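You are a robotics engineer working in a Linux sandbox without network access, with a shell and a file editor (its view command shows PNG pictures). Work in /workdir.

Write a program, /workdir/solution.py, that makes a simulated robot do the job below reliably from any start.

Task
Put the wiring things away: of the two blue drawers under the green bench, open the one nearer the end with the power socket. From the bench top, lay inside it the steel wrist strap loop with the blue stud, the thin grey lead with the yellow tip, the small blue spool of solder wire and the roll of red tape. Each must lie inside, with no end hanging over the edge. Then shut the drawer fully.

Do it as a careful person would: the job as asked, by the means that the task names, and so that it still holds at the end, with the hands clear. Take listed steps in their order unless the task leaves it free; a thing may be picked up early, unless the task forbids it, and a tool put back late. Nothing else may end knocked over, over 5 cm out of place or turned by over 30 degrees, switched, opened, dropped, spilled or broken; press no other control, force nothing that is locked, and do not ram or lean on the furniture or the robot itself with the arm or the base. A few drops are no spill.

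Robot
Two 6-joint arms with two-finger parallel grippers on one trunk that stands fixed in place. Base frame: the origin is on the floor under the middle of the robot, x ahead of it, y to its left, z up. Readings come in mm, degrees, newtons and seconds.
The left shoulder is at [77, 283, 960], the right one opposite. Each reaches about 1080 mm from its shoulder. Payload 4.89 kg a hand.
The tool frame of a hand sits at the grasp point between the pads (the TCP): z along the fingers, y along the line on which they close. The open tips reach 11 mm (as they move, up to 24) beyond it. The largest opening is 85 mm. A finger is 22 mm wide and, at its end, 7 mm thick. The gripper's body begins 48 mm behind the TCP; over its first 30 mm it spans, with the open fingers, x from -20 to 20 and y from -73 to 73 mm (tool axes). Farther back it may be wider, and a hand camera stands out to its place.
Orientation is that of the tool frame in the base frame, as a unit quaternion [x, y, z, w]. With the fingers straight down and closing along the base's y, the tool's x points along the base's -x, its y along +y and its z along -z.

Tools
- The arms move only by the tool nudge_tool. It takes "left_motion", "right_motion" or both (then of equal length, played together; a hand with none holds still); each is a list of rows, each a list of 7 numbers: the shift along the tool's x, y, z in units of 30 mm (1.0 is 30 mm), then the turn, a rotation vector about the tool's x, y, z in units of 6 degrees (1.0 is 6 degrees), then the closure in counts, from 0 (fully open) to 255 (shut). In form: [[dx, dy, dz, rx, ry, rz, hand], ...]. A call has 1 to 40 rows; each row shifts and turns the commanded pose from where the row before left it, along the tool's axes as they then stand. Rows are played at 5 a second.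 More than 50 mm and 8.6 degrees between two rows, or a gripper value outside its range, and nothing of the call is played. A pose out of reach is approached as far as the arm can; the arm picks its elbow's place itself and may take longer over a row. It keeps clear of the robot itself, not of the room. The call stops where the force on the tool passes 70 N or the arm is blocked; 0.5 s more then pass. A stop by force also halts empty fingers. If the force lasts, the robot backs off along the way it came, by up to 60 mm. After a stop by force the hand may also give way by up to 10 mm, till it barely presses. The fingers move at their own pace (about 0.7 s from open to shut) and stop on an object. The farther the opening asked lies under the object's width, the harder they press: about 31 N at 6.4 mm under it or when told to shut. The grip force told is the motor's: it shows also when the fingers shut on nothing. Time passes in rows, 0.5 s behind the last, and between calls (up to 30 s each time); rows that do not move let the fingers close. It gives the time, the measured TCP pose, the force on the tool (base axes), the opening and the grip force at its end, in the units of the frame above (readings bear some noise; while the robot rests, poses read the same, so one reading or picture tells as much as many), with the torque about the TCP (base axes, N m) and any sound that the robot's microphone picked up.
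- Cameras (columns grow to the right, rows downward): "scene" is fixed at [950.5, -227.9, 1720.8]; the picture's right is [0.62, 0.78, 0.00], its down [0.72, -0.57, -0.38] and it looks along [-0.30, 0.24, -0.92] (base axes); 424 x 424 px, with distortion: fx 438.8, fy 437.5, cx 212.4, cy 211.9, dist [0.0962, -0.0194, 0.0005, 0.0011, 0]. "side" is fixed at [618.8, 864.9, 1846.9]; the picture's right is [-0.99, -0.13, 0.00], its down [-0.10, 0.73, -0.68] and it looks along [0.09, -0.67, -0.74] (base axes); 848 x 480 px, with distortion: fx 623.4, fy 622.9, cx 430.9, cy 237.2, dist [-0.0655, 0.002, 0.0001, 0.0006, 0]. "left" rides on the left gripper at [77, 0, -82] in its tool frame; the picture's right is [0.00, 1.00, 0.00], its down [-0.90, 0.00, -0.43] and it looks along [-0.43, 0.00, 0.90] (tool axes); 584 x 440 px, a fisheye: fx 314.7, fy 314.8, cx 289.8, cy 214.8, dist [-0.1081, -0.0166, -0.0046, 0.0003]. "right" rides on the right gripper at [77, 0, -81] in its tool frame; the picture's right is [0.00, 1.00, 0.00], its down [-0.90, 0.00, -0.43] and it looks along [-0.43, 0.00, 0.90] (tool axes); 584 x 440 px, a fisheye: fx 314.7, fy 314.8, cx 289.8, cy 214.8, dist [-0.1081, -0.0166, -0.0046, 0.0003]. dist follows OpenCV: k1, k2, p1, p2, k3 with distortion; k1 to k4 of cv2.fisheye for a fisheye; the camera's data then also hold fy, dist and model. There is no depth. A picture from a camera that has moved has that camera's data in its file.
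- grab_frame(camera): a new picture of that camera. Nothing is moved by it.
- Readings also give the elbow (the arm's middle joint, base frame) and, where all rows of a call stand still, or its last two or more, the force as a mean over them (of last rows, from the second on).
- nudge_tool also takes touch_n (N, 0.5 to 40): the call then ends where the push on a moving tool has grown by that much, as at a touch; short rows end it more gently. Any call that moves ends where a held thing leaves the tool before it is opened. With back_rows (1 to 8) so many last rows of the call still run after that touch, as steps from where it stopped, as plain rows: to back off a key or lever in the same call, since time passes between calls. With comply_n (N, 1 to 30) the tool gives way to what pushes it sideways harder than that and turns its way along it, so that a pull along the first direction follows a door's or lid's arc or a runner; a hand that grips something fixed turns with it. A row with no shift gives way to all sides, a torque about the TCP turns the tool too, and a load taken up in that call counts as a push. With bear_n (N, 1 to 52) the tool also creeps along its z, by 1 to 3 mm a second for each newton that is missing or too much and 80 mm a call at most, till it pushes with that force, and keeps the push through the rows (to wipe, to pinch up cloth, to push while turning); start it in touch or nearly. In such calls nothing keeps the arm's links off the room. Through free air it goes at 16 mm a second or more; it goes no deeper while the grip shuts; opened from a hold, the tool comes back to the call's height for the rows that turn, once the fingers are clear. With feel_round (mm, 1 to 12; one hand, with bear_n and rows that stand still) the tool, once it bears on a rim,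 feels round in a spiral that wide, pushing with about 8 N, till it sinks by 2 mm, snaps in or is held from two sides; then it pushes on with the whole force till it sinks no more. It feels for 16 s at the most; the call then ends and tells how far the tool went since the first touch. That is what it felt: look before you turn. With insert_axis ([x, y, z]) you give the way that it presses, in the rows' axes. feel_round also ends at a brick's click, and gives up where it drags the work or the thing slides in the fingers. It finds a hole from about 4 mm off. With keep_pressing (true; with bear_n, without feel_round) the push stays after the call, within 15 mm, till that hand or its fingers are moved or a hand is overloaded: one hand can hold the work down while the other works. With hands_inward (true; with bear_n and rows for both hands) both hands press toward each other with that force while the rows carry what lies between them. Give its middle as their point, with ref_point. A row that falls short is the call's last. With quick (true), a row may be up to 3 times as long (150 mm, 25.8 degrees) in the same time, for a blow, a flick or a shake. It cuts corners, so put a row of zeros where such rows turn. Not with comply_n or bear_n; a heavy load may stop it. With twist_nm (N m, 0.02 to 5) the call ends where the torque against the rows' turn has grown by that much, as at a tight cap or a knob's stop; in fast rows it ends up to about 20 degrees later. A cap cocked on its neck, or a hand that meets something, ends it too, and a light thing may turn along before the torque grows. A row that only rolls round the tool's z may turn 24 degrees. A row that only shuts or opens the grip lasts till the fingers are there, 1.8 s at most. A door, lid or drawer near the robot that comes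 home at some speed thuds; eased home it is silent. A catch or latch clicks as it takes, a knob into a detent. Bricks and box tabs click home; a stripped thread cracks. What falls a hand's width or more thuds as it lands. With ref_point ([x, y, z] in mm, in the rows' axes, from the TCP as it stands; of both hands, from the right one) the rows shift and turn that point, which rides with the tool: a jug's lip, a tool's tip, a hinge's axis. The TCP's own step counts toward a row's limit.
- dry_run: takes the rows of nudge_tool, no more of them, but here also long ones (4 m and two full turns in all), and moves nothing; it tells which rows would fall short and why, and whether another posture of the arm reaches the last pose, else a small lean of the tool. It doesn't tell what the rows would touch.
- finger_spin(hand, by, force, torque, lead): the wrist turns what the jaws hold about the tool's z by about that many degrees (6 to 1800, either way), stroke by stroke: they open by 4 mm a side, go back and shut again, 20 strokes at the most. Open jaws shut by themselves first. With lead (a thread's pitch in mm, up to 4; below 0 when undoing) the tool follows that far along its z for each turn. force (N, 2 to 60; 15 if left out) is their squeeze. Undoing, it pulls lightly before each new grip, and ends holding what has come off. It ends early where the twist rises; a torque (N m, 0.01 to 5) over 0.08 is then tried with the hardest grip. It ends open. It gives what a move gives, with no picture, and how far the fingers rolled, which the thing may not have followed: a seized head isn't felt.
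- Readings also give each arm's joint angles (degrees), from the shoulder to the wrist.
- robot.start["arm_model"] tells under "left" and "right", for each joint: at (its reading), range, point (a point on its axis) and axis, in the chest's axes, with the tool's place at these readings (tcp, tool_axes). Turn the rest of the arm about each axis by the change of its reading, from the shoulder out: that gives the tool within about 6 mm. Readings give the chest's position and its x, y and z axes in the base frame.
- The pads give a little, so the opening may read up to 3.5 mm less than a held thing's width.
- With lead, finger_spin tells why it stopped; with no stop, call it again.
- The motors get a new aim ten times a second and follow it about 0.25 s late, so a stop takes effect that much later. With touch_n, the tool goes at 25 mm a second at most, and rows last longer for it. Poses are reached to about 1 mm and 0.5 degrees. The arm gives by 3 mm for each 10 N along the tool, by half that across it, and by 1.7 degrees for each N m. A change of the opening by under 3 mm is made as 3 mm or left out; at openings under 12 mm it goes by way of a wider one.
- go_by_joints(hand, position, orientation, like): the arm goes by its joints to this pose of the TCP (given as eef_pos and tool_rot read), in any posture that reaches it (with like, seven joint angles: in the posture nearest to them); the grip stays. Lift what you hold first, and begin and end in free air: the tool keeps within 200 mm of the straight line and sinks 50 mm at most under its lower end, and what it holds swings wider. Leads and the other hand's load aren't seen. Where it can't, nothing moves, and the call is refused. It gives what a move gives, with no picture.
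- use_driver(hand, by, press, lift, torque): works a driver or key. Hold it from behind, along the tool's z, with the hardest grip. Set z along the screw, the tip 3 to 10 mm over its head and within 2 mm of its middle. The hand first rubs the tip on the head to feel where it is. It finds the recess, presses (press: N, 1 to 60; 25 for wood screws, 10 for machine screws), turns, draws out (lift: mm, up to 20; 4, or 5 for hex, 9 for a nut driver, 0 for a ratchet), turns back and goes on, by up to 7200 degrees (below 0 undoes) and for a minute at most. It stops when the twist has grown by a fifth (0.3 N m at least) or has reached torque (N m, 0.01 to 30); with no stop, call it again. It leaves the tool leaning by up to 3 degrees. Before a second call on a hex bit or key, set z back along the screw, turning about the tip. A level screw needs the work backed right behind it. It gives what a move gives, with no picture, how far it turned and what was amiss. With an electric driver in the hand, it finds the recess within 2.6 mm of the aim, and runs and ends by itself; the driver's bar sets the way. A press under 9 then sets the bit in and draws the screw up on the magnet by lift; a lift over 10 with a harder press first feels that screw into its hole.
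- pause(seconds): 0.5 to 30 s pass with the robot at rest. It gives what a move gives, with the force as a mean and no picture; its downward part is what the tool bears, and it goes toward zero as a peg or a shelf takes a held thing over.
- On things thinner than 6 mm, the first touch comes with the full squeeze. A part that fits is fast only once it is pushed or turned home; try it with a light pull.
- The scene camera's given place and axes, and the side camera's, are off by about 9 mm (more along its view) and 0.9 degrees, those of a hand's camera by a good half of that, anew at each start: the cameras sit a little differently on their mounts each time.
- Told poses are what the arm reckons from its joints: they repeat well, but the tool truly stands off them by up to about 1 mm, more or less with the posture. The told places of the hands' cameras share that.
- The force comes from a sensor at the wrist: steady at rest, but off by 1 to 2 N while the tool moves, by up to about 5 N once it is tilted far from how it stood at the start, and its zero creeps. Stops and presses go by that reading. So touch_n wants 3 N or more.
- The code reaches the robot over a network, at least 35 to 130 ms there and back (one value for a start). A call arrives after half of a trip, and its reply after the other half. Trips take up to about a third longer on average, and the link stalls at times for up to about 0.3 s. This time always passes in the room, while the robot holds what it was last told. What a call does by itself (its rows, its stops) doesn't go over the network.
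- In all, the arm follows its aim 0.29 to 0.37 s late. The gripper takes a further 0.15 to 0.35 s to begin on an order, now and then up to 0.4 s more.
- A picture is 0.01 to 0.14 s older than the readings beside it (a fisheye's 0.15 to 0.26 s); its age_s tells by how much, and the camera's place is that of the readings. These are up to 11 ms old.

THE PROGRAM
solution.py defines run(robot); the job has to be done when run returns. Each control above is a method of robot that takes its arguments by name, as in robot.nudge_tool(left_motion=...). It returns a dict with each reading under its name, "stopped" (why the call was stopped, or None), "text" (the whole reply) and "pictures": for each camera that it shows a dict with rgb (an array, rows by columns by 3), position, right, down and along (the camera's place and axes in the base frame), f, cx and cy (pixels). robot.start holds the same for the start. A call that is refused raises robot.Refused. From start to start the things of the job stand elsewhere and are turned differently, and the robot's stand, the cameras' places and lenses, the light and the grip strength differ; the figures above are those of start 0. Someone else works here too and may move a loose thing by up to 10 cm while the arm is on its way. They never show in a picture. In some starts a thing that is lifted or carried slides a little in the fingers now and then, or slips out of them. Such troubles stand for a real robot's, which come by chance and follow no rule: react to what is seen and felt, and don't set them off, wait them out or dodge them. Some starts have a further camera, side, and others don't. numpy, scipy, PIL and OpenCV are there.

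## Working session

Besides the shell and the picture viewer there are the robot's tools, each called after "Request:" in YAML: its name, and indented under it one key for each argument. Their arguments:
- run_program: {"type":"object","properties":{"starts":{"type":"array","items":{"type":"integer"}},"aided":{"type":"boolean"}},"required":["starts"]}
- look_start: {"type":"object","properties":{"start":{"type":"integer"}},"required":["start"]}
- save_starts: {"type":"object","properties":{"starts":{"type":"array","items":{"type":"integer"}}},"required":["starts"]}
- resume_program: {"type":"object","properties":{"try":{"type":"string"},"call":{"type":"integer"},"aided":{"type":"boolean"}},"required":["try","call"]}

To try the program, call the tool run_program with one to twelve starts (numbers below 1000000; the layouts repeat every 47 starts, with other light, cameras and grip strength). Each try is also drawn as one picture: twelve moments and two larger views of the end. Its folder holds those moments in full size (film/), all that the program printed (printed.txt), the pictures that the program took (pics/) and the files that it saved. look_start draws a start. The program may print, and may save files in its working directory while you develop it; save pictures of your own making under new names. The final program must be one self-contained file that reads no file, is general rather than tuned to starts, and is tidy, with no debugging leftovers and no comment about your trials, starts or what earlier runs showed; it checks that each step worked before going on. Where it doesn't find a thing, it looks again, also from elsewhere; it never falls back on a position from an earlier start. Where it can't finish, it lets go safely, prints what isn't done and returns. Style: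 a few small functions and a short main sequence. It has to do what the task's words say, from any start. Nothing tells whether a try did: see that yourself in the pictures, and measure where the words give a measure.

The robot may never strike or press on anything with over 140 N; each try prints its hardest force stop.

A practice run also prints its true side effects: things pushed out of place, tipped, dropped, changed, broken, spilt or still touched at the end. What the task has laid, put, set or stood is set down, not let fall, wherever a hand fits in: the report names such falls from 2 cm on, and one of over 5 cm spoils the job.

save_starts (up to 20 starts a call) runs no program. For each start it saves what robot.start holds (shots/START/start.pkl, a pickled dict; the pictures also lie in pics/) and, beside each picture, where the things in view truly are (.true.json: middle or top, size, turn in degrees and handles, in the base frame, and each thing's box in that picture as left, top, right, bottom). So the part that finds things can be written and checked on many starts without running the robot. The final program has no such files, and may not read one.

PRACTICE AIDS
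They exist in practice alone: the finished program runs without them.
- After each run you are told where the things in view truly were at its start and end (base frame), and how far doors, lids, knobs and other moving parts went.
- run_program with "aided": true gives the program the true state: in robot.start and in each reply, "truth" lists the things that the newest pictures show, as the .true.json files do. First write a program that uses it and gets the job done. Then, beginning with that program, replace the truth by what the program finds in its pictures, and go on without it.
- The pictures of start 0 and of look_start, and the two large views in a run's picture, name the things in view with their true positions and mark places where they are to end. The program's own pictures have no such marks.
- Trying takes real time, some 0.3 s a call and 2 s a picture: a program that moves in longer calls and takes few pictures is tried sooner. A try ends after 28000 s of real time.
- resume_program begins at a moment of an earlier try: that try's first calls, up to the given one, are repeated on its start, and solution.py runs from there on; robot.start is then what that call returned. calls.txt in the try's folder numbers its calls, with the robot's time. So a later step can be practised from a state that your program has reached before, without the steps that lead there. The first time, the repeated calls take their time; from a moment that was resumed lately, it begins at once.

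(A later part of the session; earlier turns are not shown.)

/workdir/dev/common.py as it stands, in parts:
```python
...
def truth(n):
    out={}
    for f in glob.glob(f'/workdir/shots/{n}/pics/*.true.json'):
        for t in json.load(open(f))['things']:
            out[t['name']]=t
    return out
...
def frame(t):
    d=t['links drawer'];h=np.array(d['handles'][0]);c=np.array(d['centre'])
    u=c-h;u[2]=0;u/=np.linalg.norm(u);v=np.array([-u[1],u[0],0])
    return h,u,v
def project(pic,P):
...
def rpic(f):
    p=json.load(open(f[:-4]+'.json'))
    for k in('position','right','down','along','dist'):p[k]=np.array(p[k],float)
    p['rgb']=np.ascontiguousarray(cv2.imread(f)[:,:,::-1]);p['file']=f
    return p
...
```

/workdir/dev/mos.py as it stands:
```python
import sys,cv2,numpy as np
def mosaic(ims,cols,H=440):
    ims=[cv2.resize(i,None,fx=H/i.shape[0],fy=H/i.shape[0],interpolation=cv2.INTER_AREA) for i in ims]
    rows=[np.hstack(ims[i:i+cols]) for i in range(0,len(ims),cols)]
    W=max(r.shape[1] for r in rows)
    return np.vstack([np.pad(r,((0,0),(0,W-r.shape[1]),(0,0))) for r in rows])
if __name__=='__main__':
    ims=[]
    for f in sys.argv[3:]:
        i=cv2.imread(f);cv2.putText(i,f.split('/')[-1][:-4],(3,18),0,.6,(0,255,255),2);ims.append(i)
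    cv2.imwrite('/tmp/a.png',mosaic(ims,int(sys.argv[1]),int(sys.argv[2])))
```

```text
truly, at the start (base frame, mm): links drawer middle [893.0, 216.0, 633.0], slid to 0.0 (shut 0.0, open 363.0); steel wrist band middle [957.0, -94.0, 808.0], turned -146.0 degrees; crimped lead middle [1062.0, -70.0, 804.0], turned -74.0 degrees; solder wire spool middle [768.0, -68.0, 818.0], turned 76.0 degrees; insulating tape middle [817.0, 243.0, 809.0], turned 133.0 degrees; battery link middle [766.0, 557.0, 809.0], turned -88.0 degrees; battery link middle [802.0, 553.0, 809.0], turned -83.0 degrees; heat gun switch middle [982.0, 331.0, 977.0], slid to 0.0 (shut 0.0, open 14.0); links tray middle [818.0, 562.0, 820.0], turned -86.0 degrees; battery link middle [837.0, 556.0, 809.0], turned -84.0 degrees; battery link middle [871.0, 565.0, 809.0], turned -87.0 degrees; heat gun middle [1010.0, 268.0, 885.0], turned -66.0 degrees
truly, at the end (base frame, mm): links drawer middle [893.0, 216.0, 633.0], slid to 0.0 (shut 0.0, open 363.0); steel wrist band middle [957.0, -94.0, 808.0], turned -146.0 degrees; crimped lead middle [1062.0, -70.0, 804.0], turned -74.0 degrees; solder wire spool middle [768.0, -68.0, 818.0], turned 76.0 degrees; insulating tape middle [817.0, 243.0, 809.0], turned 133.0 degrees
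truly, parts that move: links drawer slides from 0 (shut) to 363 (open) mm: 0 at the start, 0 to 0 on the way, 0 at the end; heat gun switch slides from 0 (shut) to 14 (open) mm: 0 at the start, 0 to 0 on the way, 0 at the end; continuity tester power switch turns from 0 (shut) to 90 (open) degrees: 0 at the start, 0 to 0 on the way, 0 at the end; continuity tester lid turns from 0 (shut) to 85 (open) degrees: -0 at the start, -0 to -0 on the way, -0 at the end; continuity tester start button slides from 0 (shut) to 4 (open) mm: -0 at the start, -0 to -0 on the way, -0 at the end
right => [ 400. -600. 1090.] span 454.2 roll -0.0 err [ 0.4  0.4 -0.7] 0.32 F [-0.1, 0.3, -0.3] w 85.0 0.1 q [-48.3, -17.9, 0.0, 112.8, 95.0, 89.9, -0.2] None t 3.4
left => [ 530.4  188.8 1000. ] span 495.0 roll -15.7 err [-0.4  0.9  0.2] 0.26 F [0.5, 0.1, 0.1] w 85.0 0.0 q [11.2, 5.3, 0.0, 105.8, 111.3, 89.9, 15.6] None t 5.5
pic 1 left real 1.2 ['stopped', 'text', 'taken', 'truth', 'pictures']
left => [ 770.   337.1 1080. ] span 702.6 roll -0.0 err [ 0.6  0.3 -0.5] 0.52 F [0.1, -0.6, 0.2] w 85.0 0.0 q [-4.0, 29.9, 0.0, 61.0, 90.7, 90.5, 0.2] None t 8.2
pic 2 left real 0.8 
left => [1018.2  397.7 1060. ] span 804.2 roll 165.0 err [-0.9 -0.4  0.9] 0.28 F [-0.8, -0.1, 0.0] w 85.0 0.1 q [-7.7, 59.7, 0.0, 20.9, 105.4, 86.0, -164.9] None t 13.4
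pic 3 left real 1.1 
left => [ 989.5  184.1 1060. ] span 804.7 roll 165.0 err [ 0.4 -0.4 -0.4] 0.13 F [-1.0, 0.0, 0.1] w 85.0 0.1 q [5.3, 60.3, 0.0, 19.9, 105.1, 86.3, -165.0] None t 15.6
pic 4 left real 0.9 
left => [ 400.  600. 1090.] span 454.2 roll 0.0 err [1.1 1.4 0.6] 0.17 F [0.5, -0.7, 0.5] w 85.0 0.0 q [-48.3, -17.5, 0.0, 112.3, 94.7, 90.0, -0.1] None t 23.3
right => [ 809.7 -191.4 1080. ] span 763.5 roll -0.0 err [ 1.2 -1.8 -1.1] 0.47 F [-0.6, -0.6, -0.4] w 85.0 0.0 q [6.9, 41.9, 0.0, 41.5, 83.3, 89.7, 0.0] None t 27.0
pic 5 right real 1.0 
right => [1004.4 -254.9 1060. ] span 804.4 roll -165.0 err [ 0.  -0.1  0.8] 0.36 F [-0.5, -0.1, -1.3] w 85.0 0.1 q [1.0, 60.4, 0.0, 19.6, 104.7, 86.6, -165.1] None t 32.3
pic 6 right real 1.3 
right => [ 942.2  -44.2 1060. ] span 804.6 roll -165.0 err [0.  0.7 0.1] 0.36 F [-1.0, -0.5, -1.4] w 85.0 0.0 q [14.2, 60.0, 0.0, 20.6, 105.7, 86.4, -164.7] None t 34.5
pic 7 right real 0.9 
right => [ 400. -600. 1090.] span 454.2 roll -0.0 err [ 1.3 -1.2  2.8] 0.13 F [-0.4, -0.2, -0.2] w 85.0 0.1 q [-48.3, -17.6, 0.0, 112.0, 94.5, 90.0, 0.1] None t 42.3

start 25: the program crashed; ended at 14 s after 10 calls; force stops 0; side effects: none; picture: runs/006_start25/film.png
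truly, at the start (base frame, mm): links drawer middle [621.0, -576.0, 633.0], slid to 0.0 (shut 0.0, open 363.0); steel wrist band middle [455.0, -605.0, 808.0], turned -163.0 degrees; crimped lead middle [316.0, -647.0, 804.0], turned -141.0 degrees; solder wire spool middle [693.0, -841.0, 818.0], turned -142.0 degrees; insulating tape middle [626.0, -364.0, 809.0], turned -57.0 degrees; heat gun switch middle [766.0, -582.0, 977.0], slid to 0.0 (shut 0.0, open 14.0); heat gun middle [732.0, -641.0, 885.0], turned -120.0 degrees; continuity tester power switch middle [555.0, -956.0, 846.0], turned to 0.0 degrees (shut 0.0, open 90.0)
truly, at the end (base frame, mm): links drawer middle [621.0, -576.0, 633.0], slid to 0.0 (shut 0.0, open 363.0); steel wrist band middle [455.0, -605.0, 808.0], turned -163.0 degrees; crimped lead middle [316.0, -647.0, 804.0], turned -141.0 degrees; solder wire spool middle [693.0, -841.0, 818.0], turned -142.0 degrees; insulating tape middle [626.0, -364.0, 809.0], turned -57.0 degrees; heat gun switch middle [766.0, -582.0, 977.0], slid to 0.0 (shut 0.0, open 14.0); heat gun middle [732.0, -641.0, 885.0], turned -120.0 degrees; battery link middle [824.0, -274.0, 809.0], turned -142.0 degrees; battery link middle [841.0, -306.0, 809.0], turned -137.0 degrees; links tray middle [858.0, -314.0, 820.0], turned -140.0 degrees; battery link middle [864.0, -332.0, 809.0], turned -138.0 degrees
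truly, parts that move: links drawer slides from 0 (shut) to 363 (open) mm: 0 at the start, 0 to 0 on the way, 0 at the end; heat gun switch slides from 0 (shut) to 14 (open) mm: 0 at the start, 0 to 0 on the way, 0 at the end; continuity tester power switch turns from 0 (shut) to 90 (open) degrees: 0 at the start, 0 to 0 on the way, 0 at the end
right => [ 400. -600. 1090.] span 454.2 roll -0.0 err [-0.3 -0.3  0.3] 0.29 F [-0.1, 0.4, -0.3] w 85.1 0.0 q [-48.4, -17.9, 0.0, 112.7, 94.9, 90.0, 0.1] None t 2.4
left => [ 387.5 -298.2 1000. ] span 734.2 roll -5.8 err [-0.5 -0.7  0. ] 0.10 F [-0.3, 0.6, -0.6] w 85.1 0.1 q [55.8, 42.5, 0.0, 52.0, 94.6, 90.0, 5.6] None t 4.9
pic 1 left real 0.9 ['stopped', 'text', 'taken', 'truth', 'pictures']
left => [ 541.2 -256.  1080. ] span 804.9 roll -0.0 err [0.1 0.9 0. ] 0.12 F [-0.5, -0.5, 0.0] w 85.1 0.2 q [45.2, 53.2, 0.0, 20.8, 74.2, 89.9, -0.1] None t 7.0
pic 2 left real 1.0 
left => [ 653.1 -333.8 1060. ] span 804.9 roll 165.0 err [-0.3 -0.3 -0.3] 0.34 F [-0.8, 0.5, -1.2] w 85.1 0.0 q [42.9, 60.7, 0.0, 19.0, 104.2, 86.4, -164.9] None t 12.2
pic 3 left real 1.1 
left => [ 511.4 -426.  1060. ] span 804.6 roll 165.0 err [-0.6  0.3 -0.3] 0.09 F [-0.5, 0.1, -1.0] w 85.1 0.1 q [52.9, 60.0, 0.0, 20.6, 105.3, 86.1, -165.0] None t 14.3
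pic 4 left real 0.9 
Traceback (most recent call last):
  File "solution.py", line 86, in run
    park(hand)
    ~~~~^^^^^^
  File "solution.py", line 79, in <lambda>
    park=lambda hand:go(b,hand,*toward(hand,np.array([400,600.*SIDE[hand],1090]),0,0))
                     ~~^^^^^^^^^^^^^^^^^^^^^^^^^^^^^^^^^^^^^^^^^^^^^^^^^^^^^^^^^^^^^^^
  File "solution.py", line 68, in go
    b.now=b.r.nudge_tool(**{hand+'_motion':rows},**kw)
          ~~~~~~~~~~~~~~^^^^^^^^^^^^^^^^^^^^^^^^^^^^^^
Refused: the rows must be a list of 1 to 40 entries

start 28: the program ran to its end; ended at 39 s after 17 calls; force stops 0; side effects: none; picture: runs/006_start28/film.png
truly, at the start (base frame, mm): links drawer middle [956.0, -493.0, 633.0], slid to 0.0 (shut 0.0, open 363.0); steel wrist band middle [666.0, -653.0, 808.0], turned -36.0 degrees; crimped lead middle [840.0, -720.0, 804.0], turned -162.0 degrees; solder wire spool middle [902.0, -932.0, 818.0], turned 20.0 degrees; insulating tape middle [706.0, -557.0, 809.0], turned -169.0 degrees
truly, at the end (base frame, mm): links drawer middle [956.0, -493.0, 633.0], slid to 0.0 (shut 0.0, open 363.0); steel wrist band middle [666.0, -653.0, 808.0], turned -36.0 degrees; crimped lead middle [840.0, -720.0, 804.0], turned -162.0 degrees; solder wire spool middle [902.0, -932.0, 818.0], turned 20.0 degrees; insulating tape middle [706.0, -557.0, 809.0], turned -169.0 degrees
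truly, parts that move: links drawer slides from 0 (shut) to 363 (open) mm: 0 at the start, 0 to 0 on the way, 0 at the end; heat gun switch slides from 0 (shut) to 14 (open) mm: 0 at the start, 0 to 0 on the way, 0 at the end; continuity tester start button slides from 0 (shut) to 4 (open) mm: -0 at the start, -0 to -0 on the way, -0 at the end; continuity tester power switch turns from 0 (shut) to 90 (open) degrees: 0 at the start, 0 to 0 on the way, 0 at the end; continuity tester lid turns from 0 (shut) to 85 (open) degrees: -0 at the start, -0 to -0 on the way, -0 at the end
right => [ 400. -600. 1090.] span 454.2 roll -0.0 err [-0.5 -0.3  0.4] 0.16 F [0.2, 1.0, -0.2] w 85.3 0.1 q [-48.3, -17.8, 0.0, 112.5, 94.6, 90.1, 0.0] None t 2.3
left => [ 672.  -265.1 1000. ] span 856.6 roll -1.1 err [-33.5  33.5  17.1] 6.12 F [-0.8, -0.2, 0.4] w 85.3 0.1 q [39.6, 66.8, 0.0, 3.7, 70.8, 90.1, 6.9] None t 4.5
pic 1 left real 1.1 ['stopped', 'text', 'taken', 'truth', 'pictures']
left => [ 697.1 -110.9 1080. ] span 804.5 roll -0.0 err [ 0.1 -0.   0.6] 0.17 F [0.1, -0.1, -0.1] w 85.3 0.0 q [30.5, 53.5, 0.0, 20.3, 73.9, 90.0, 0.1] None t 6.6
pic 2 left real 1.0 
left => [ 815.9 -170.5 1060. ] span 804.9 roll 165.0 err [ 0.1  0.2 -0.9] 0.41 F [-0.4, -0.7, -0.2] w 85.3 0.0 q [28.9, 60.7, 0.0, 19.0, 104.2, 86.0, -165.1] None t 11.9
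pic 3 left real 1.2 
left => [ 711.7 -283.1 1060. ] span 804.4 roll 165.0 err [ 0.2 -0.7  0.2] 0.29 F [-0.4, -0.6, -0.2] w 85.3 0.1 q [38.2, 60.2, 0.0, 20.2, 105.3, 86.2, -165.1] None t 14.2
pic 4 left real 1.0 
left => [ 400.  600. 1090.] span 454.2 roll 0.0 err [-2.7 -0.8 -0.8] 0.40 F [0.1, -0.3, -0.3] w 85.3 0.0 q [-48.5, -18.2, 0.0, 112.9, 94.6, 90.0, 0.1] None t 22.7
right => [ 616.7 -733.6 1080. ] span 637.5 roll -0.0 err [ 0.4 -0.  -0.2] 0.27 F [0.7, 0.3, -0.3] w 85.3 0.1 q [-41.6, 18.4, 0.0, 77.7, 96.3, 89.8, 0.0] None t 25.0
pic 5 right real 0.8 
right => [ 783.4 -957.1 1060. ] span 749.9 roll -165.0 err [-0.6  0.1  0.4] 0.10 F [0.1, -0.7, 0.3] w 85.3 0.1 q [-46.3, 45.7, 0.0, 47.0, 117.5, 85.9, -165.0] None t 30.2
pic 6 right real 1.0 
right => [ 939.9 -762.1 1060. ] span 790.5 roll -165.0 err [ 0.3  0.1 -0.6] 0.45 F [0.4, -0.6, 0.4] w 85.3 0.0 q [-30.3, 55.8, 0.0, 28.5, 108.7, 86.5, -164.9] None t 32.7
pic 7 right real 0.9 
right => [ 400. -600. 1090.] span 454.2 roll -0.0 err [-1.2 -2.  -1.7] 0.43 F [0.6, 0.5, 0.3] w 85.3 0.1 q [-48.9, -17.9, 0.0, 112.9, 95.1, 89.6, -0.8] None t 38.9

start 30: the program ran to its end; ended at 41 s after 17 calls; force stops 0; side effects: none; picture: runs/006_start30/film.png
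truly, at the start (base frame, mm): links drawer middle [876.0, 91.0, 633.0], slid to 0.0 (shut 0.0, open 363.0); steel wrist band middle [1052.0, -127.0, 808.0], turned -92.0 degrees; crimped lead middle [845.0, -143.0, 804.0], turned 10.0 degrees; solder wire spool middle [1042.0, -233.0, 818.0], turned -28.0 degrees; insulating tape middle [718.0, 19.0, 809.0], turned 13.0 degrees; heat gun switch middle [985.0, 186.0, 977.0], slid to 0.0 (shut 0.0, open 14.0); heat gun middle [1001.0, 119.0, 885.0], turned -77.0 degrees; battery link middle [817.0, 449.0, 809.0], turned -99.0 degrees; battery link middle [851.0, 438.0, 809.0], turned -94.0 degrees
truly, at the end (base frame, mm): links drawer middle [876.0, 91.0, 633.0], slid to 0.0 (shut 0.0, open 363.0); steel wrist band middle [1052.0, -127.0, 808.0], turned -92.0 degrees; crimped lead middle [845.0, -143.0, 804.0], turned 10.0 degrees; solder wire spool middle [1042.0, -233.0, 818.0], turned -28.0 degrees; insulating tape middle [718.0, 19.0, 809.0], turned 13.0 degrees; mixing stick middle [659.0, -740.0, 803.0], turned -92.0 degrees
truly, parts that move: links drawer slides from 0 (shut) to 363 (open) mm: 0 at the start, 0 to 0 on the way, 0 at the end; heat gun switch slides from 0 (shut) to 14 (open) mm: 0 at the start, 0 to 0 on the way, 0 at the end; continuity tester power switch turns from 0 (shut) to 90 (open) degrees: 0 at the start, 0 to 0 on the way, 0 at the end; continuity tester lid turns from 0 (shut) to 85 (open) degrees: -0 at the start, -0 to -0 on the way, -0 at the end; continuity tester start button slides from 0 (shut) to 4 (open) mm: -0 at the start, -0 to -0 on the way, -0 at the end
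right => [ 400. -600. 1090.] span 454.2 roll -0.0 err [-0.4  0.2 -0.2] 0.28 F [-0.2, 0.8, -0.5] w 85.2 0.1 q [-48.3, -17.8, 0.0, 112.5, 94.6, 90.0, -0.2] None t 3.0
left => [ 515.   133.6 1000. ] span 506.5 roll -11.0 err [-0.7  0.3  0.6] 0.14 F [0.5, -0.1, 0.3] w 85.2 0.1 q [17.8, 7.2, 0.0, 103.6, 110.8, 90.1, 11.1] None t 4.9
pic 1 left real 0.9 ['stopped', 'text', 'taken', 'truth', 'pictures']
left => [ 778.5  233.4 1080. ] span 726.8 roll 0.0 err [ 0.2  0.  -1.6] 0.03 F [-0.4, 0.0, 0.2] w 85.2 0.1 q [4.2, 34.1, 0.0, 54.6, 88.7, 90.0, 0.0] None t 7.6
pic 2 left real 1.0 
left => [1003.1  250.2 1060. ] span 804.1 roll 165.0 err [ 0.6  0.1 -0.2] 0.17 F [0.7, 0.6, 1.4] w 85.2 0.0 q [1.2, 60.4, 0.0, 19.6, 104.6, 86.1, -165.0] None t 12.8
pic 3 left real 1.0 
left => [ 943.3   47.3 1060. ] span 804.5 roll 165.0 err [-0.4 -0.7  0.5] 0.33 F [1.2, 0.9, 2.0] w 85.2 0.2 q [13.9, 59.7, 0.0, 21.2, 105.9, 86.2, -165.0] None t 15.1
pic 4 left real 0.8 
left => [ 400.  600. 1090.] span 454.2 roll 0.0 err [1.  1.  1.6] 0.28 F [0.2, -0.3, -0.3] w 85.2 0.1 q [-48.3, -17.5, 0.0, 112.0, 94.3, 90.0, -0.1] None t 22.9
right => [ 716.5 -293.  1080. ] span 662.7 roll -0.0 err [ 0.1 -0.3  0.1] 0.38 F [0.0, 0.6, 0.5] w 85.2 0.1 q [-0.6, 22.6, 0.0, 71.8, 94.7, 90.2, 0.3] None t 26.1
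pic 5 right real 0.8 
right => [ 976.4 -394.1 1060. ] span 764.7 roll -165.0 err [ 0.2  0.2 -0.5] 0.24 F [-1.0, 0.7, 0.2] w 85.2 0.0 q [-7.9, 49.0, 0.0, 41.3, 115.0, 85.7, -165.1] None t 31.3
pic 6 right real 1.1 
right => [ 980.7 -153.1 1060. ] span 804.4 roll -165.0 err [ 0.4  0.5 -0.9] 0.15 F [-0.7, 0.4, 0.4] w 85.2 0.1 q [7.2, 60.2, 0.0, 20.3, 105.2, 86.2, -164.9] None t 33.8
pic 7 right real 0.9 
right => [ 400. -600. 1090.] span 454.2 roll -0.0 err [-0.2  0.   3.8] 0.29 F [1.1, 0.7, -0.1] w 85.2 0.0 q [-48.2, -17.8, 0.0, 112.1, 94.2, 90.2, 0.3] None t 41.4

start 34: the program ran to its end; ended at 42 s after 17 calls; force stops 0; side effects: none; picture: runs/006_start34/film.png
truly, at the start (base frame, mm): links drawer middle [873.0, 202.0, 633.0], slid to 0.0 (shut 0.0, open 363.0); steel wrist band middle [1036.0, -14.0, 808.0], turned -63.0 degrees; crimped lead middle [829.0, -57.0, 804.0], turned -72.0 degrees; solder wire spool middle [1045.0, 81.0, 818.0], turned -90.0 degrees; insulating tape middle [773.0, 350.0, 809.0], turned -33.0 degrees; battery link middle [770.0, 551.0, 809.0], turned -92.0 degrees; battery link middle [805.0, 544.0, 809.0], turned -87.0 degrees; heat gun switch middle [969.0, 310.0, 977.0], slid to 0.0 (shut 0.0, open 14.0); links tray middle [822.0, 552.0, 820.0], turned -90.0 degrees; battery link middle [840.0, 545.0, 809.0], turned -88.0 degrees; battery link middle [875.0, 551.0, 809.0], turned -91.0 degrees; heat gun middle [993.0, 245.0, 885.0], turned -70.0 degrees
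truly, at the end (base frame, mm): links drawer middle [873.0, 202.0, 633.0], slid to 0.0 (shut 0.0, open 363.0); steel wrist band middle [1036.0, -14.0, 808.0], turned -63.0 degrees; crimped lead middle [829.0, -57.0, 804.0], turned -72.0 degrees; solder wire spool middle [1045.0, 81.0, 818.0], turned -90.0 degrees; insulating tape middle [773.0, 350.0, 809.0], turned -33.0 degrees
truly, parts that move: links drawer slides from 0 (shut) to 363 (open) mm: 0 at the start, 0 to 0 on the way, 0 at the end; heat gun switch slides from 0 (shut) to 14 (open) mm: 0 at the start, 0 to 0 on the way, 0 at the end; continuity tester power switch turns from 0 (shut) to 90 (open) degrees: 0 at the start, 0 to 0 on the way, 0 at the end; continuity tester lid turns from 0 (shut) to 85 (open) degrees: -0 at the start, -0 to -0 on the way, -0 at the end; continuity tester start button slides from 0 (shut) to 4 (open) mm: -0 at the start, -0 to -0 on the way, -0 at the end
right => [ 400. -600. 1090.] span 454.2 roll -0.0 err [-0.1  0.2  0.6] 0.28 F [-0.1, -0.7, -0.7] w 85.1 0.0 q [-48.3, -17.9, 0.0, 112.5, 94.6, 89.8, -0.2] None t 3.7
left => [ 508.   200.3 1000. ] span 473.7 roll -10.8 err [-0.   0.2  0.3] 0.19 F [0.0, 0.3, -0.2] w 85.1 0.0 q [10.5, 2.1, 0.0, 109.2, 111.3, 90.0, 11.0] None t 5.8
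pic 1 left real 1.0 ['stopped', 'text', 'taken', 'truth', 'pictures']
left => [ 757.4  331.5 1080. ] span 692.3 roll -0.0 err [ 0.1 -0.7  0.1] 0.24 F [-0.7, -0.2, 0.1] w 85.1 0.1 q [-3.6, 27.9, 0.0, 64.1, 91.9, 90.2, 0.1] None t 8.3
pic 2 left real 0.8 
left => [1017.2  373.2 1060. ] span 804.1 roll 165.0 err [ 0.2 -1.  -0.2] 0.29 F [-0.6, -0.1, 0.2] w 85.1 0.0 q [-6.1, 60.4, 0.0, 19.6, 104.6, 86.2, -165.0] None t 13.4
pic 3 left real 1.0 
left => [ 982.1  155.9 1060. ] span 804.9 roll 165.0 err [0.3 0.3 0.7] 0.48 F [-0.3, -0.3, -0.1] w 85.1 0.0 q [7.0, 60.0, 0.0, 20.5, 105.6, 86.4, -164.7] None t 15.6
pic 4 left real 0.8 
left => [ 400.  600. 1090.] span 454.2 roll 0.0 err [ 2.2  2.2 -0.2] 0.38 F [0.2, -0.2, -0.1] w 85.1 0.0 q [-48.3, -17.2, 0.0, 112.2, 94.7, 90.0, -0.2] None t 23.1
right => [ 759.9 -198.5 1080. ] span 719.4 roll 0.0 err [ 1.1  0.  -2.9] 0.30 F [0.1, 0.2, -0.7] w 85.1 0.1 q [7.0, 33.0, 0.0, 56.5, 89.3, 90.1, 0.2] None t 26.6
pic 5 right real 0.8 
right => [1007.5 -270.9 1060. ] span 804.8 roll -165.0 err [-0.7 -0.6 -0.3] 0.32 F [0.3, 0.8, -1.2] w 85.1 0.1 q [-0.1, 60.3, 0.0, 19.8, 104.6, 86.4, -165.2] None t 31.7
pic 6 right real 1.0 
right => [ 945.   -52.2 1060. ] span 804.1 roll -165.0 err [0.4 0.5 0.2] 0.15 F [0.9, 0.9, -0.2] w 85.1 0.1 q [13.6, 60.3, 0.0, 19.9, 104.9, 86.1, -165.1] None t 33.8
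pic 7 right real 0.8 
right => [ 400. -600. 1090.] span 454.2 roll -0.0 err [-1.4  0.8 -2.5] 0.26 F [0.4, -1.3, -0.3] w 85.1 0.0 q [-48.5, -18.0, 0.0, 113.0, 94.9, 89.9, 0.0] None t 41.5

start 38: the program ran to its end; ended at 37 s after 17 calls; force stops 0; side effects: none; picture: runs/006_start38/film.png
truly, at the start (base frame, mm): links drawer middle [795.0, -442.0, 633.0], slid to 0.0 (shut 0.0, open 363.0); steel wrist band middle [671.0, -715.0, 808.0], turned -97.0 degrees; crimped lead middle [721.0, -556.0, 804.0], turned 178.0 degrees; solder wire spool middle [945.0, -674.0, 818.0], turned -130.0 degrees; insulating tape middle [645.0, -390.0, 809.0], turned 45.0 degrees; loose-sleeved battery link middle [542.0, -882.0, 805.0], turned -130.0 degrees; continuity tester power switch middle [794.0, -827.0, 846.0], turned to 0.0 degrees (shut 0.0, open 90.0)
truly, at the end (base frame, mm): links drawer middle [795.0, -442.0, 633.0], slid to 0.0 (shut 0.0, open 363.0); steel wrist band middle [671.0, -715.0, 808.0], turned -97.0 degrees; crimped lead middle [721.0, -556.0, 804.0], turned 178.0 degrees; solder wire spool middle [945.0, -674.0, 818.0], turned -130.0 degrees; insulating tape middle [645.0, -390.0, 809.0], turned 45.0 degrees; loose-sleeved battery link middle [542.0, -882.0, 805.0], turned -130.0 degrees
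truly, parts that move: links drawer slides from 0 (shut) to 363 (open) mm: 0 at the start, 0 to 0 on the way, 0 at the end; continuity tester power switch turns from 0 (shut) to 90 (open) degrees: 0 at the start, 0 to 0 on the way, 0 at the end; heat gun switch slides from 0 (shut) to 14 (open) mm: 0 at the start, 0 to 0 on the way, 0 at the end; continuity tester start button slides from 0 (shut) to 4 (open) mm: -0 at the start, -0 to -0 on the way, -0 at the end; continuity tester lid turns from 0 (shut) to 85 (open) degrees: -0 at the start, -0 to -0 on the way, -0 at the end
right => [ 400. -600. 1090.] span 454.2 roll -0.0 err [0.4 0.6 0.4] 0.38 F [0.1, -0.2, -0.4] w 85.1 0.0 q [-48.2, -17.7, 0.0, 112.4, 94.4, 90.0, -0.1] None t 2.5
left => [ 517.5 -207.1 1000. ] span 721.9 roll -3.7 err [-0.   0.4 -0.1] 0.17 F [-0.3, -0.3, -0.5] w 85.1 0.1 q [43.9, 40.3, 0.0, 55.8, 96.1, 90.0, 3.8] None t 4.5
pic 1 left real 0.9 ['stopped', 'text', 'taken', 'truth', 'pictures']
left => [ 664.2 -148.8 1080. ] span 804.9 roll -0.0 err [0.7 0.5 0.2] 0.27 F [-0.1, 0.0, -0.1] w 85.1 0.0 q [33.9, 53.8, 0.0, 19.7, 73.5, 89.9, -0.3] None t 6.5
pic 2 left real 1.0 
left => [ 785.1 -206.7 1060. ] span 804.2 roll 165.0 err [-0.1  0.2  0.1] 0.22 F [0.1, 0.9, 0.4] w 85.1 0.2 q [31.8, 60.3, 0.0, 19.8, 104.7, 86.2, -165.0] None t 11.6
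pic 3 left real 1.1 
left => [ 662.5 -325.2 1060. ] span 804.1 roll 165.0 err [ 0.4  0.  -0.4] 0.29 F [0.2, 0.6, 0.3] w 85.1 0.0 q [42.1, 59.6, 0.0, 21.5, 106.2, 86.4, -164.9] None t 13.6
pic 4 left real 0.9 
left => [ 400.  600. 1090.] span 454.2 roll 0.0 err [-1.1 -0.1  2.6] 0.26 F [0.0, -0.1, -0.1] w 85.1 0.1 q [-48.4, -18.1, 0.0, 112.5, 94.5, 90.0, -0.1] None t 22.1
right => [ 449.9 -673.9 1080. ] span 500.4 roll 0.0 err [-0.1 -0.   0.9] 0.59 F [0.2, 0.3, -0.1] w 85.1 0.1 q [-49.9, -6.0, 0.0, 104.9, 99.4, 89.8, -0.2] None t 23.6
pic 5 right real 0.8 
right => [ 610.7 -901.8 1060. ] span 593.1 roll -165.0 err [-0.9 -1.  -0.9] 0.28 F [-0.2, 0.9, -0.9] w 85.1 0.1 q [-53.5, 20.9, 0.0, 86.9, 132.1, 85.0, -164.9] None t 28.7
pic 6 right real 1.1 
right => [ 772.2 -711.  1060. ] span 627.4 roll -165.0 err [-0.1  0.3  0.5] 0.25 F [0.4, 0.1, -0.3] w 85.1 0.0 q [-33.8, 25.8, 0.0, 79.6, 129.9, 85.2, -164.6] None t 31.0
pic 7 right real 0.8 
right => [ 400. -600. 1090.] span 454.2 roll -0.0 err [-0.3 -1.4  0.3] 0.40 F [0.4, -0.1, -0.1] w 85.1 0.0 q [-48.5, -17.7, 0.0, 112.4, 94.6, 89.9, -0.6] None t 36.7
```

```bash
cd /workdir; mkdir -p data; cp -r runs/006_* runs/005_* runs/004_* data/; python3 dev/mos.py 4 380 $(ls runs/006_start3/pics/*.png | grep -v /000_ ) $(ls runs/006_start28/pics/*.png | tail -3) $(ls runs/006_start38/pics/*.png | tail -2)
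```

```text
(no output)
```

View /tmp/a.png

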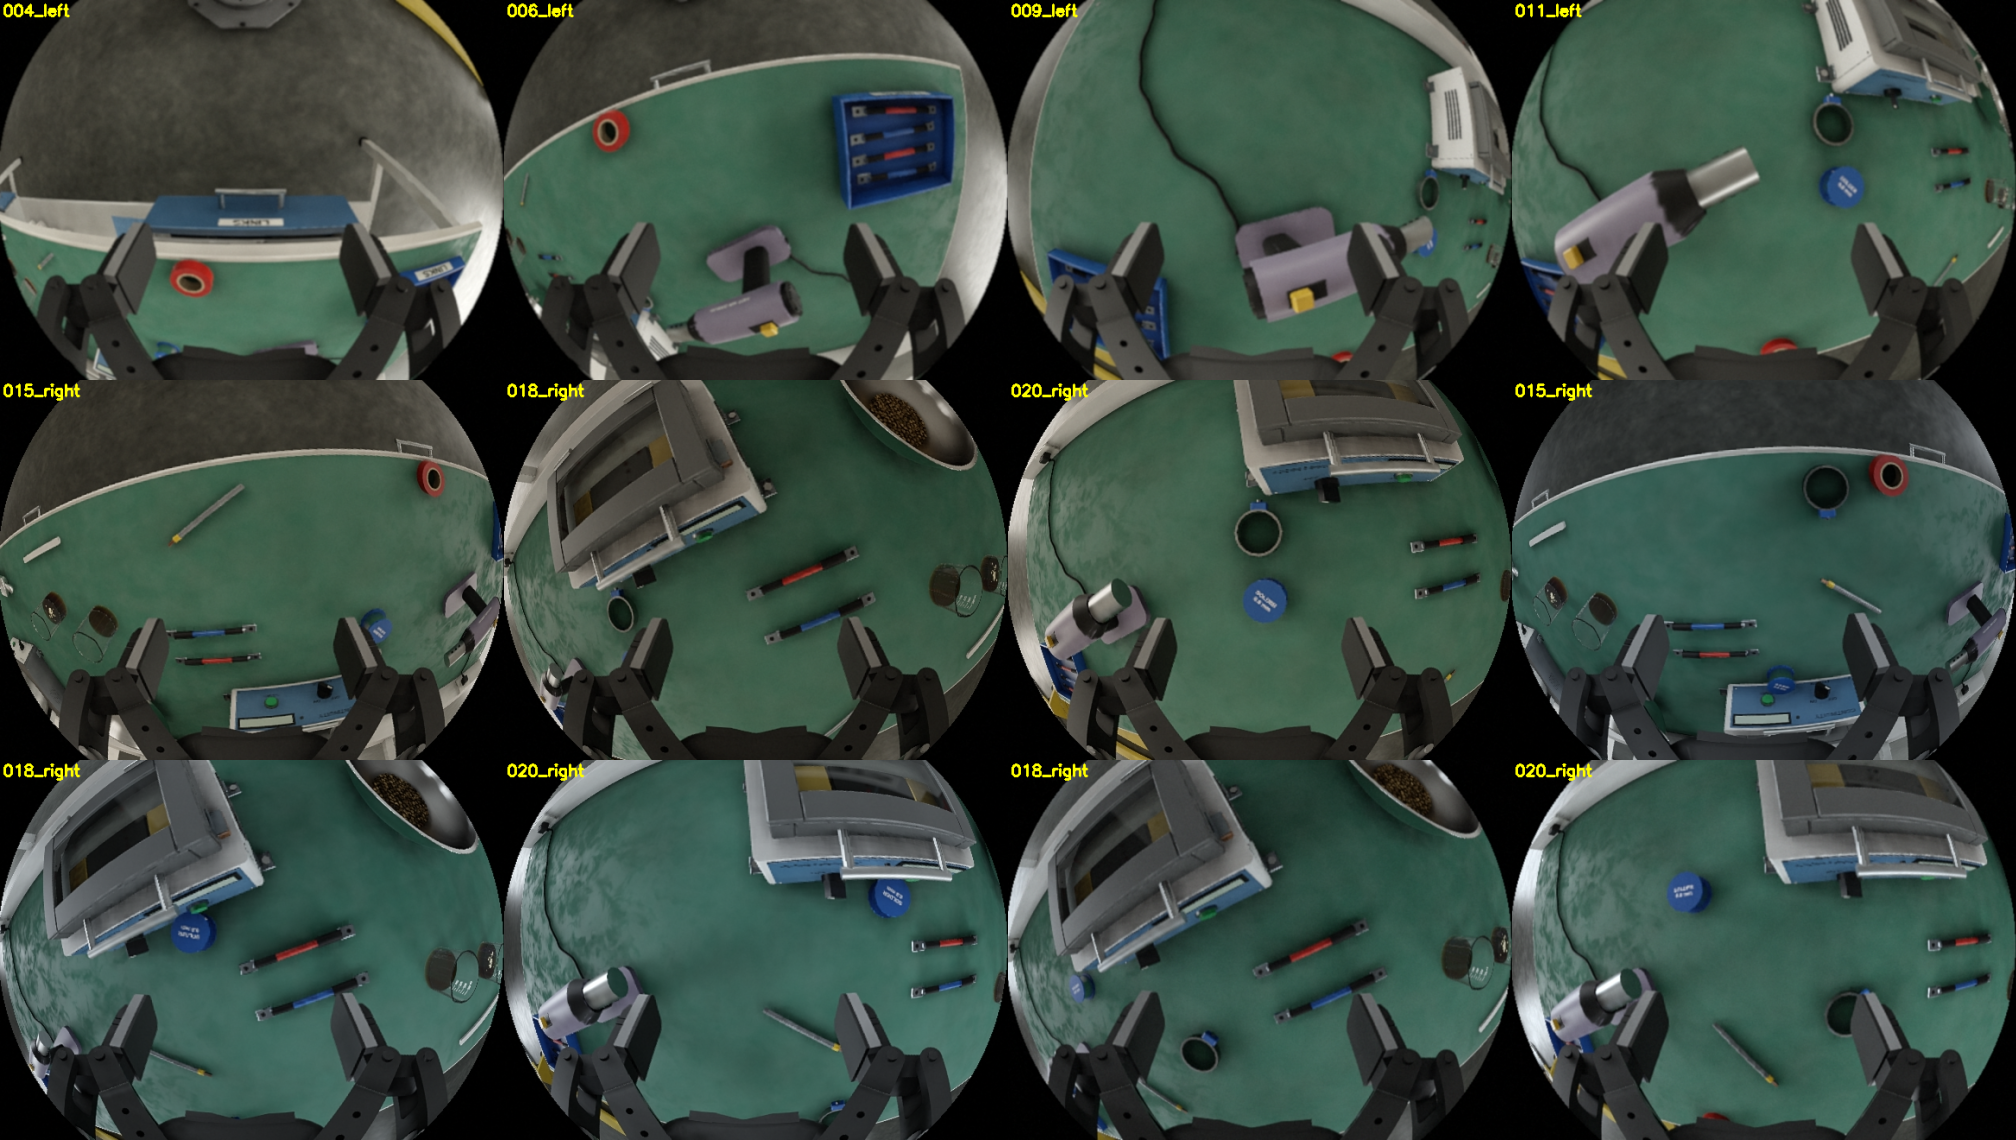

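```bash
mkdir -p /workdir/src; cd /workdir/src; cat > a_head.py <<'E'
"""Put the wrist strap, the lead, the solder spool and the tape away in the bench's drawer.

Lengths are in mm, angles in degrees. A pose is a pair (position, rotation matrix). The bench
frame lies on the floor under the shut drawer's handle: u into the bench, v to the left, z up.
"""
from collections import namedtuple

import cv2
import numpy as np
from scipy import ndimage
from scipy.spatial import cKDTree
from scipy.spatial.transform import Rotation

UP = np.array([0., 0., 1.])
SIDE = {"left": 1, "right": -1}
OPEN = 85.
MAX_SPAN = 815.  # shoulder to wrist, the elbow all but straight
MAX_ROLL = 172.

# The make of the bench and its drawer, in the bench frame.
TOP, FLOOR, BAR, RIM = 800., 605., 646., 720.  # heights of mat, drawer floor, handle and front
EDGE, MAT_EDGE, FACE, INSIDE = 14., 22., 34., 54.  # depths of edges and of the front's two faces
HALF_FRONT, HALF_INSIDE = 200., 184.
TALLEST = 200.  # what stands on the bench is looked for up to this height

Kind = namedtuple("Kind", "colour width height")
KINDS = {"wrist strap": Kind("blue", 64., 16.), "lead": Kind("yellow", 7., 7.),
         "solder spool": Kind("blue", 56., 36.), "tape": Kind("red", 62., 19.)}
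Sighting = namedtuple("Sighting", "name foot yaw score")


# ---------------------------------------------------------------- geometry

def unit(v):
    return v / np.linalg.norm(v, axis=-1, keepdims=True)


def vectors(x, y, z):
    return np.stack(np.broadcast_arrays(x, y, z), -1).astype(float)


def grid(*ranges):
    return np.stack(np.meshgrid(*ranges, indexing="ij"), -1).astype(float)


def heading(yaw):
    return vectors(np.cos(np.radians(yaw)), np.sin(np.radians(yaw)), 0)


def circle(radius, z, count=24):
    return radius * heading(np.arange(count) * 360 / count) + z * UP


def turned(yaw):
    return np.stack([heading(yaw), heading(yaw + 90), UP + 0 * heading(yaw)], -1)


def placed(points, pos, rot):
    """Points given in the frame of a pose, or of many poses, in the base frame."""
    return pos[..., None, :] + points @ np.swapaxes(rot, -1, -2)


def pointing(yaw, tilt=0., roll=0.):
    """Fingers down, their tips swung toward yaw by tilt; with no roll the camera trails."""
    angles = vectors(yaw, 180 - tilt, roll)
    return Rotation.from_euler("ZYZ", angles, degrees=True).as_matrix()


class Frame(namedtuple("Frame", "origin yaw")):
    def base(self, points):
        return self.origin + np.asarray(points, float) @ turned(self.yaw).T

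    def local(self, points):
        return (points - self.origin) @ turned(self.yaw)


# ---------------------------------------------------------------- the robot's build

def shoulder(hand):
    return np.array([60., 420. * SIDE[hand], 960.])


def wrist(hand, pos, axis):
    """The centres of the three wrist joints for a tool at pos that points along axis."""
    third = pos - 242 * axis
    x, y, _ = np.moveaxis(third - shoulder(hand), -1, 0)
    swing = np.arctan2(y, x) + SIDE[hand] * np.arcsin(134 / np.maximum(np.hypot(x, y), 134))
    across = heading(np.degrees(swing) + 90)
    second = third - 100 * unit(np.cross(axis, across))
    return second + 134 * SIDE[hand] * across, second, third


def span(hand, pos, rot):
    return np.linalg.norm(wrist(hand, pos, rot[..., 2])[0] - shoulder(hand), axis=-1)


def roll_of(hand, pos, rot):
    _, second, third = wrist(hand, pos, rot[..., 2])
    x, y, _ = np.moveaxis(np.einsum("...i,...ij->...j", second - third, rot), -1, 0)
    return np.degrees(np.arctan2(-y, x))


def rolled(hand, pos, axis, roll):
    """The tool's rotation when it points along axis with its last joint at roll."""
    _, second, third = wrist(hand, pos, axis)
    zero, roll = unit(second - third), np.radians(roll)[..., None]
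    x = np.cos(roll) * zero + np.sin(roll) * np.cross(axis, zero)
    return np.stack([x, np.cross(axis, x), axis], -1)


def in_reach(hand, pos, rot):
    length = span(hand, pos, rot)
    return (length > 220) & (length < MAX_SPAN) & (abs(roll_of(hand, pos, rot)) < MAX_ROLL)


def tip_reach(opening):
    return np.interp(opening, [0, 30, 45, 60, 72, OPEN], [24, 23.3, 21.8, 19.2, 16, 11])


def hand_balls(opening):
    """Centres (tool frame) and radii of balls that fill the hand; the first 12 are the pads."""
    gap, tip = np.asarray(opening) / 2, tip_reach(opening)
    finger = [(x, gap + out, tip - back, r) for x in (-6, 6)
              for out, back, r in ((4, 5, 5.5), (5, 16, 6.5), (6, 28, 8))]
    finger += [(0, gap + 16, tip - 50, 18), (0, gap / 2 + 34, tip - 73, 19), (0, 48, tip - 95, 19)]
    balls = [(x, side * y, z, r) for x, y, z, r in finger for side in (-1, 1)]
    balls += [(0, -18, -72, 23), (0, 18, -72, 23), (-42, -8, -101, 21), (-42, 8, -101, 21)]
    balls += [(0, 0, z, 42) for z in (-125, -160, -195, -230, -262)] + [(83, 0, -97, 24)]
    return (np.stack([vectors(x, y, z + 0 * gap) for x, y, z, _ in balls], -2),
            np.array([ball[3] for ball in balls]))


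def arm_balls(hand, pos, rot):
    """Centres (base frame) and radii of balls that fill the wrist and the forearm."""
    first, second, third = wrist(hand, pos, rot[..., 2])
    out, line = unit(first - second), first - shoulder(hand)
    length = np.linalg.norm(line, axis=-1, keepdims=True)
    bend = np.arccos(np.clip((392 ** 2 + length ** 2 - 425 ** 2) / (2 * 392 * length), -1, 1))
    fore = (np.sin(bend) * SIDE[hand] * np.cross(line, out) - np.cos(bend) * line) / length
    centres = [second + k * (third - second) for k in (-.2, .15, .5)]
    centres += [first + d * out for d in (-90, -55, -20, 12)]
    centres += [first - 7 * out + d * fore for d in range(40, 300, 40)]
    return np.stack(centres, -2), np.full(len(centres), 45.)
E
cd ../dev; python3 -c "
from common import *
import sys;sys.path.insert(0,'../src')
from a_head import *
h,u,v=frame(truth(20));yaw=np.degrees(np.arctan2(u[1],u[0]))
R4='/workdir/data/004_start20/pics/';R5='/workdir/data/005_start20/pics/'
ims=[]
for f,p,R,w in ((R4+'008_side.png',h-90*u+40*UP,pointing(yaw,25),85),(R4+'023_side.png',h-50*u+50*UP,pointing(yaw,40,90),35),(R5+'033_scene.png',h-60*u+200*UP,pointing(yaw),30)):
    pic=rpic(f);S=3 if 'side' in f else 4.5
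    im=cv2.resize((255*(pic['rgb']/255)**.6).astype('u1'),None,fx=S,fy=S,interpolation=cv2.INTER_CUBIC)
    c,r=hand_balls(w);c=placed(c,p,R);c2,r2=arm_balls('left',p,R);c=np.vstack([c,c2]);r=np.hstack([r,r2])
    a,b=project(pic,c)
    for x,y,rr,d in zip(a,b,r,(c-pic['position'])@pic['along']): cv2.circle(im,(int(x*S),int(y*S)),int(rr*pic['f']/d*S),(255,255,0))
    x,y=int((a.min()+a.max())/2*S),int(b.max()*S)
    ims.append(im[y-680:y+60,x-320:x+320])
cv2.imwrite('/tmp/a.png',np.hstack(ims)[:,:,::-1])
"
```

```text
(no output)
```

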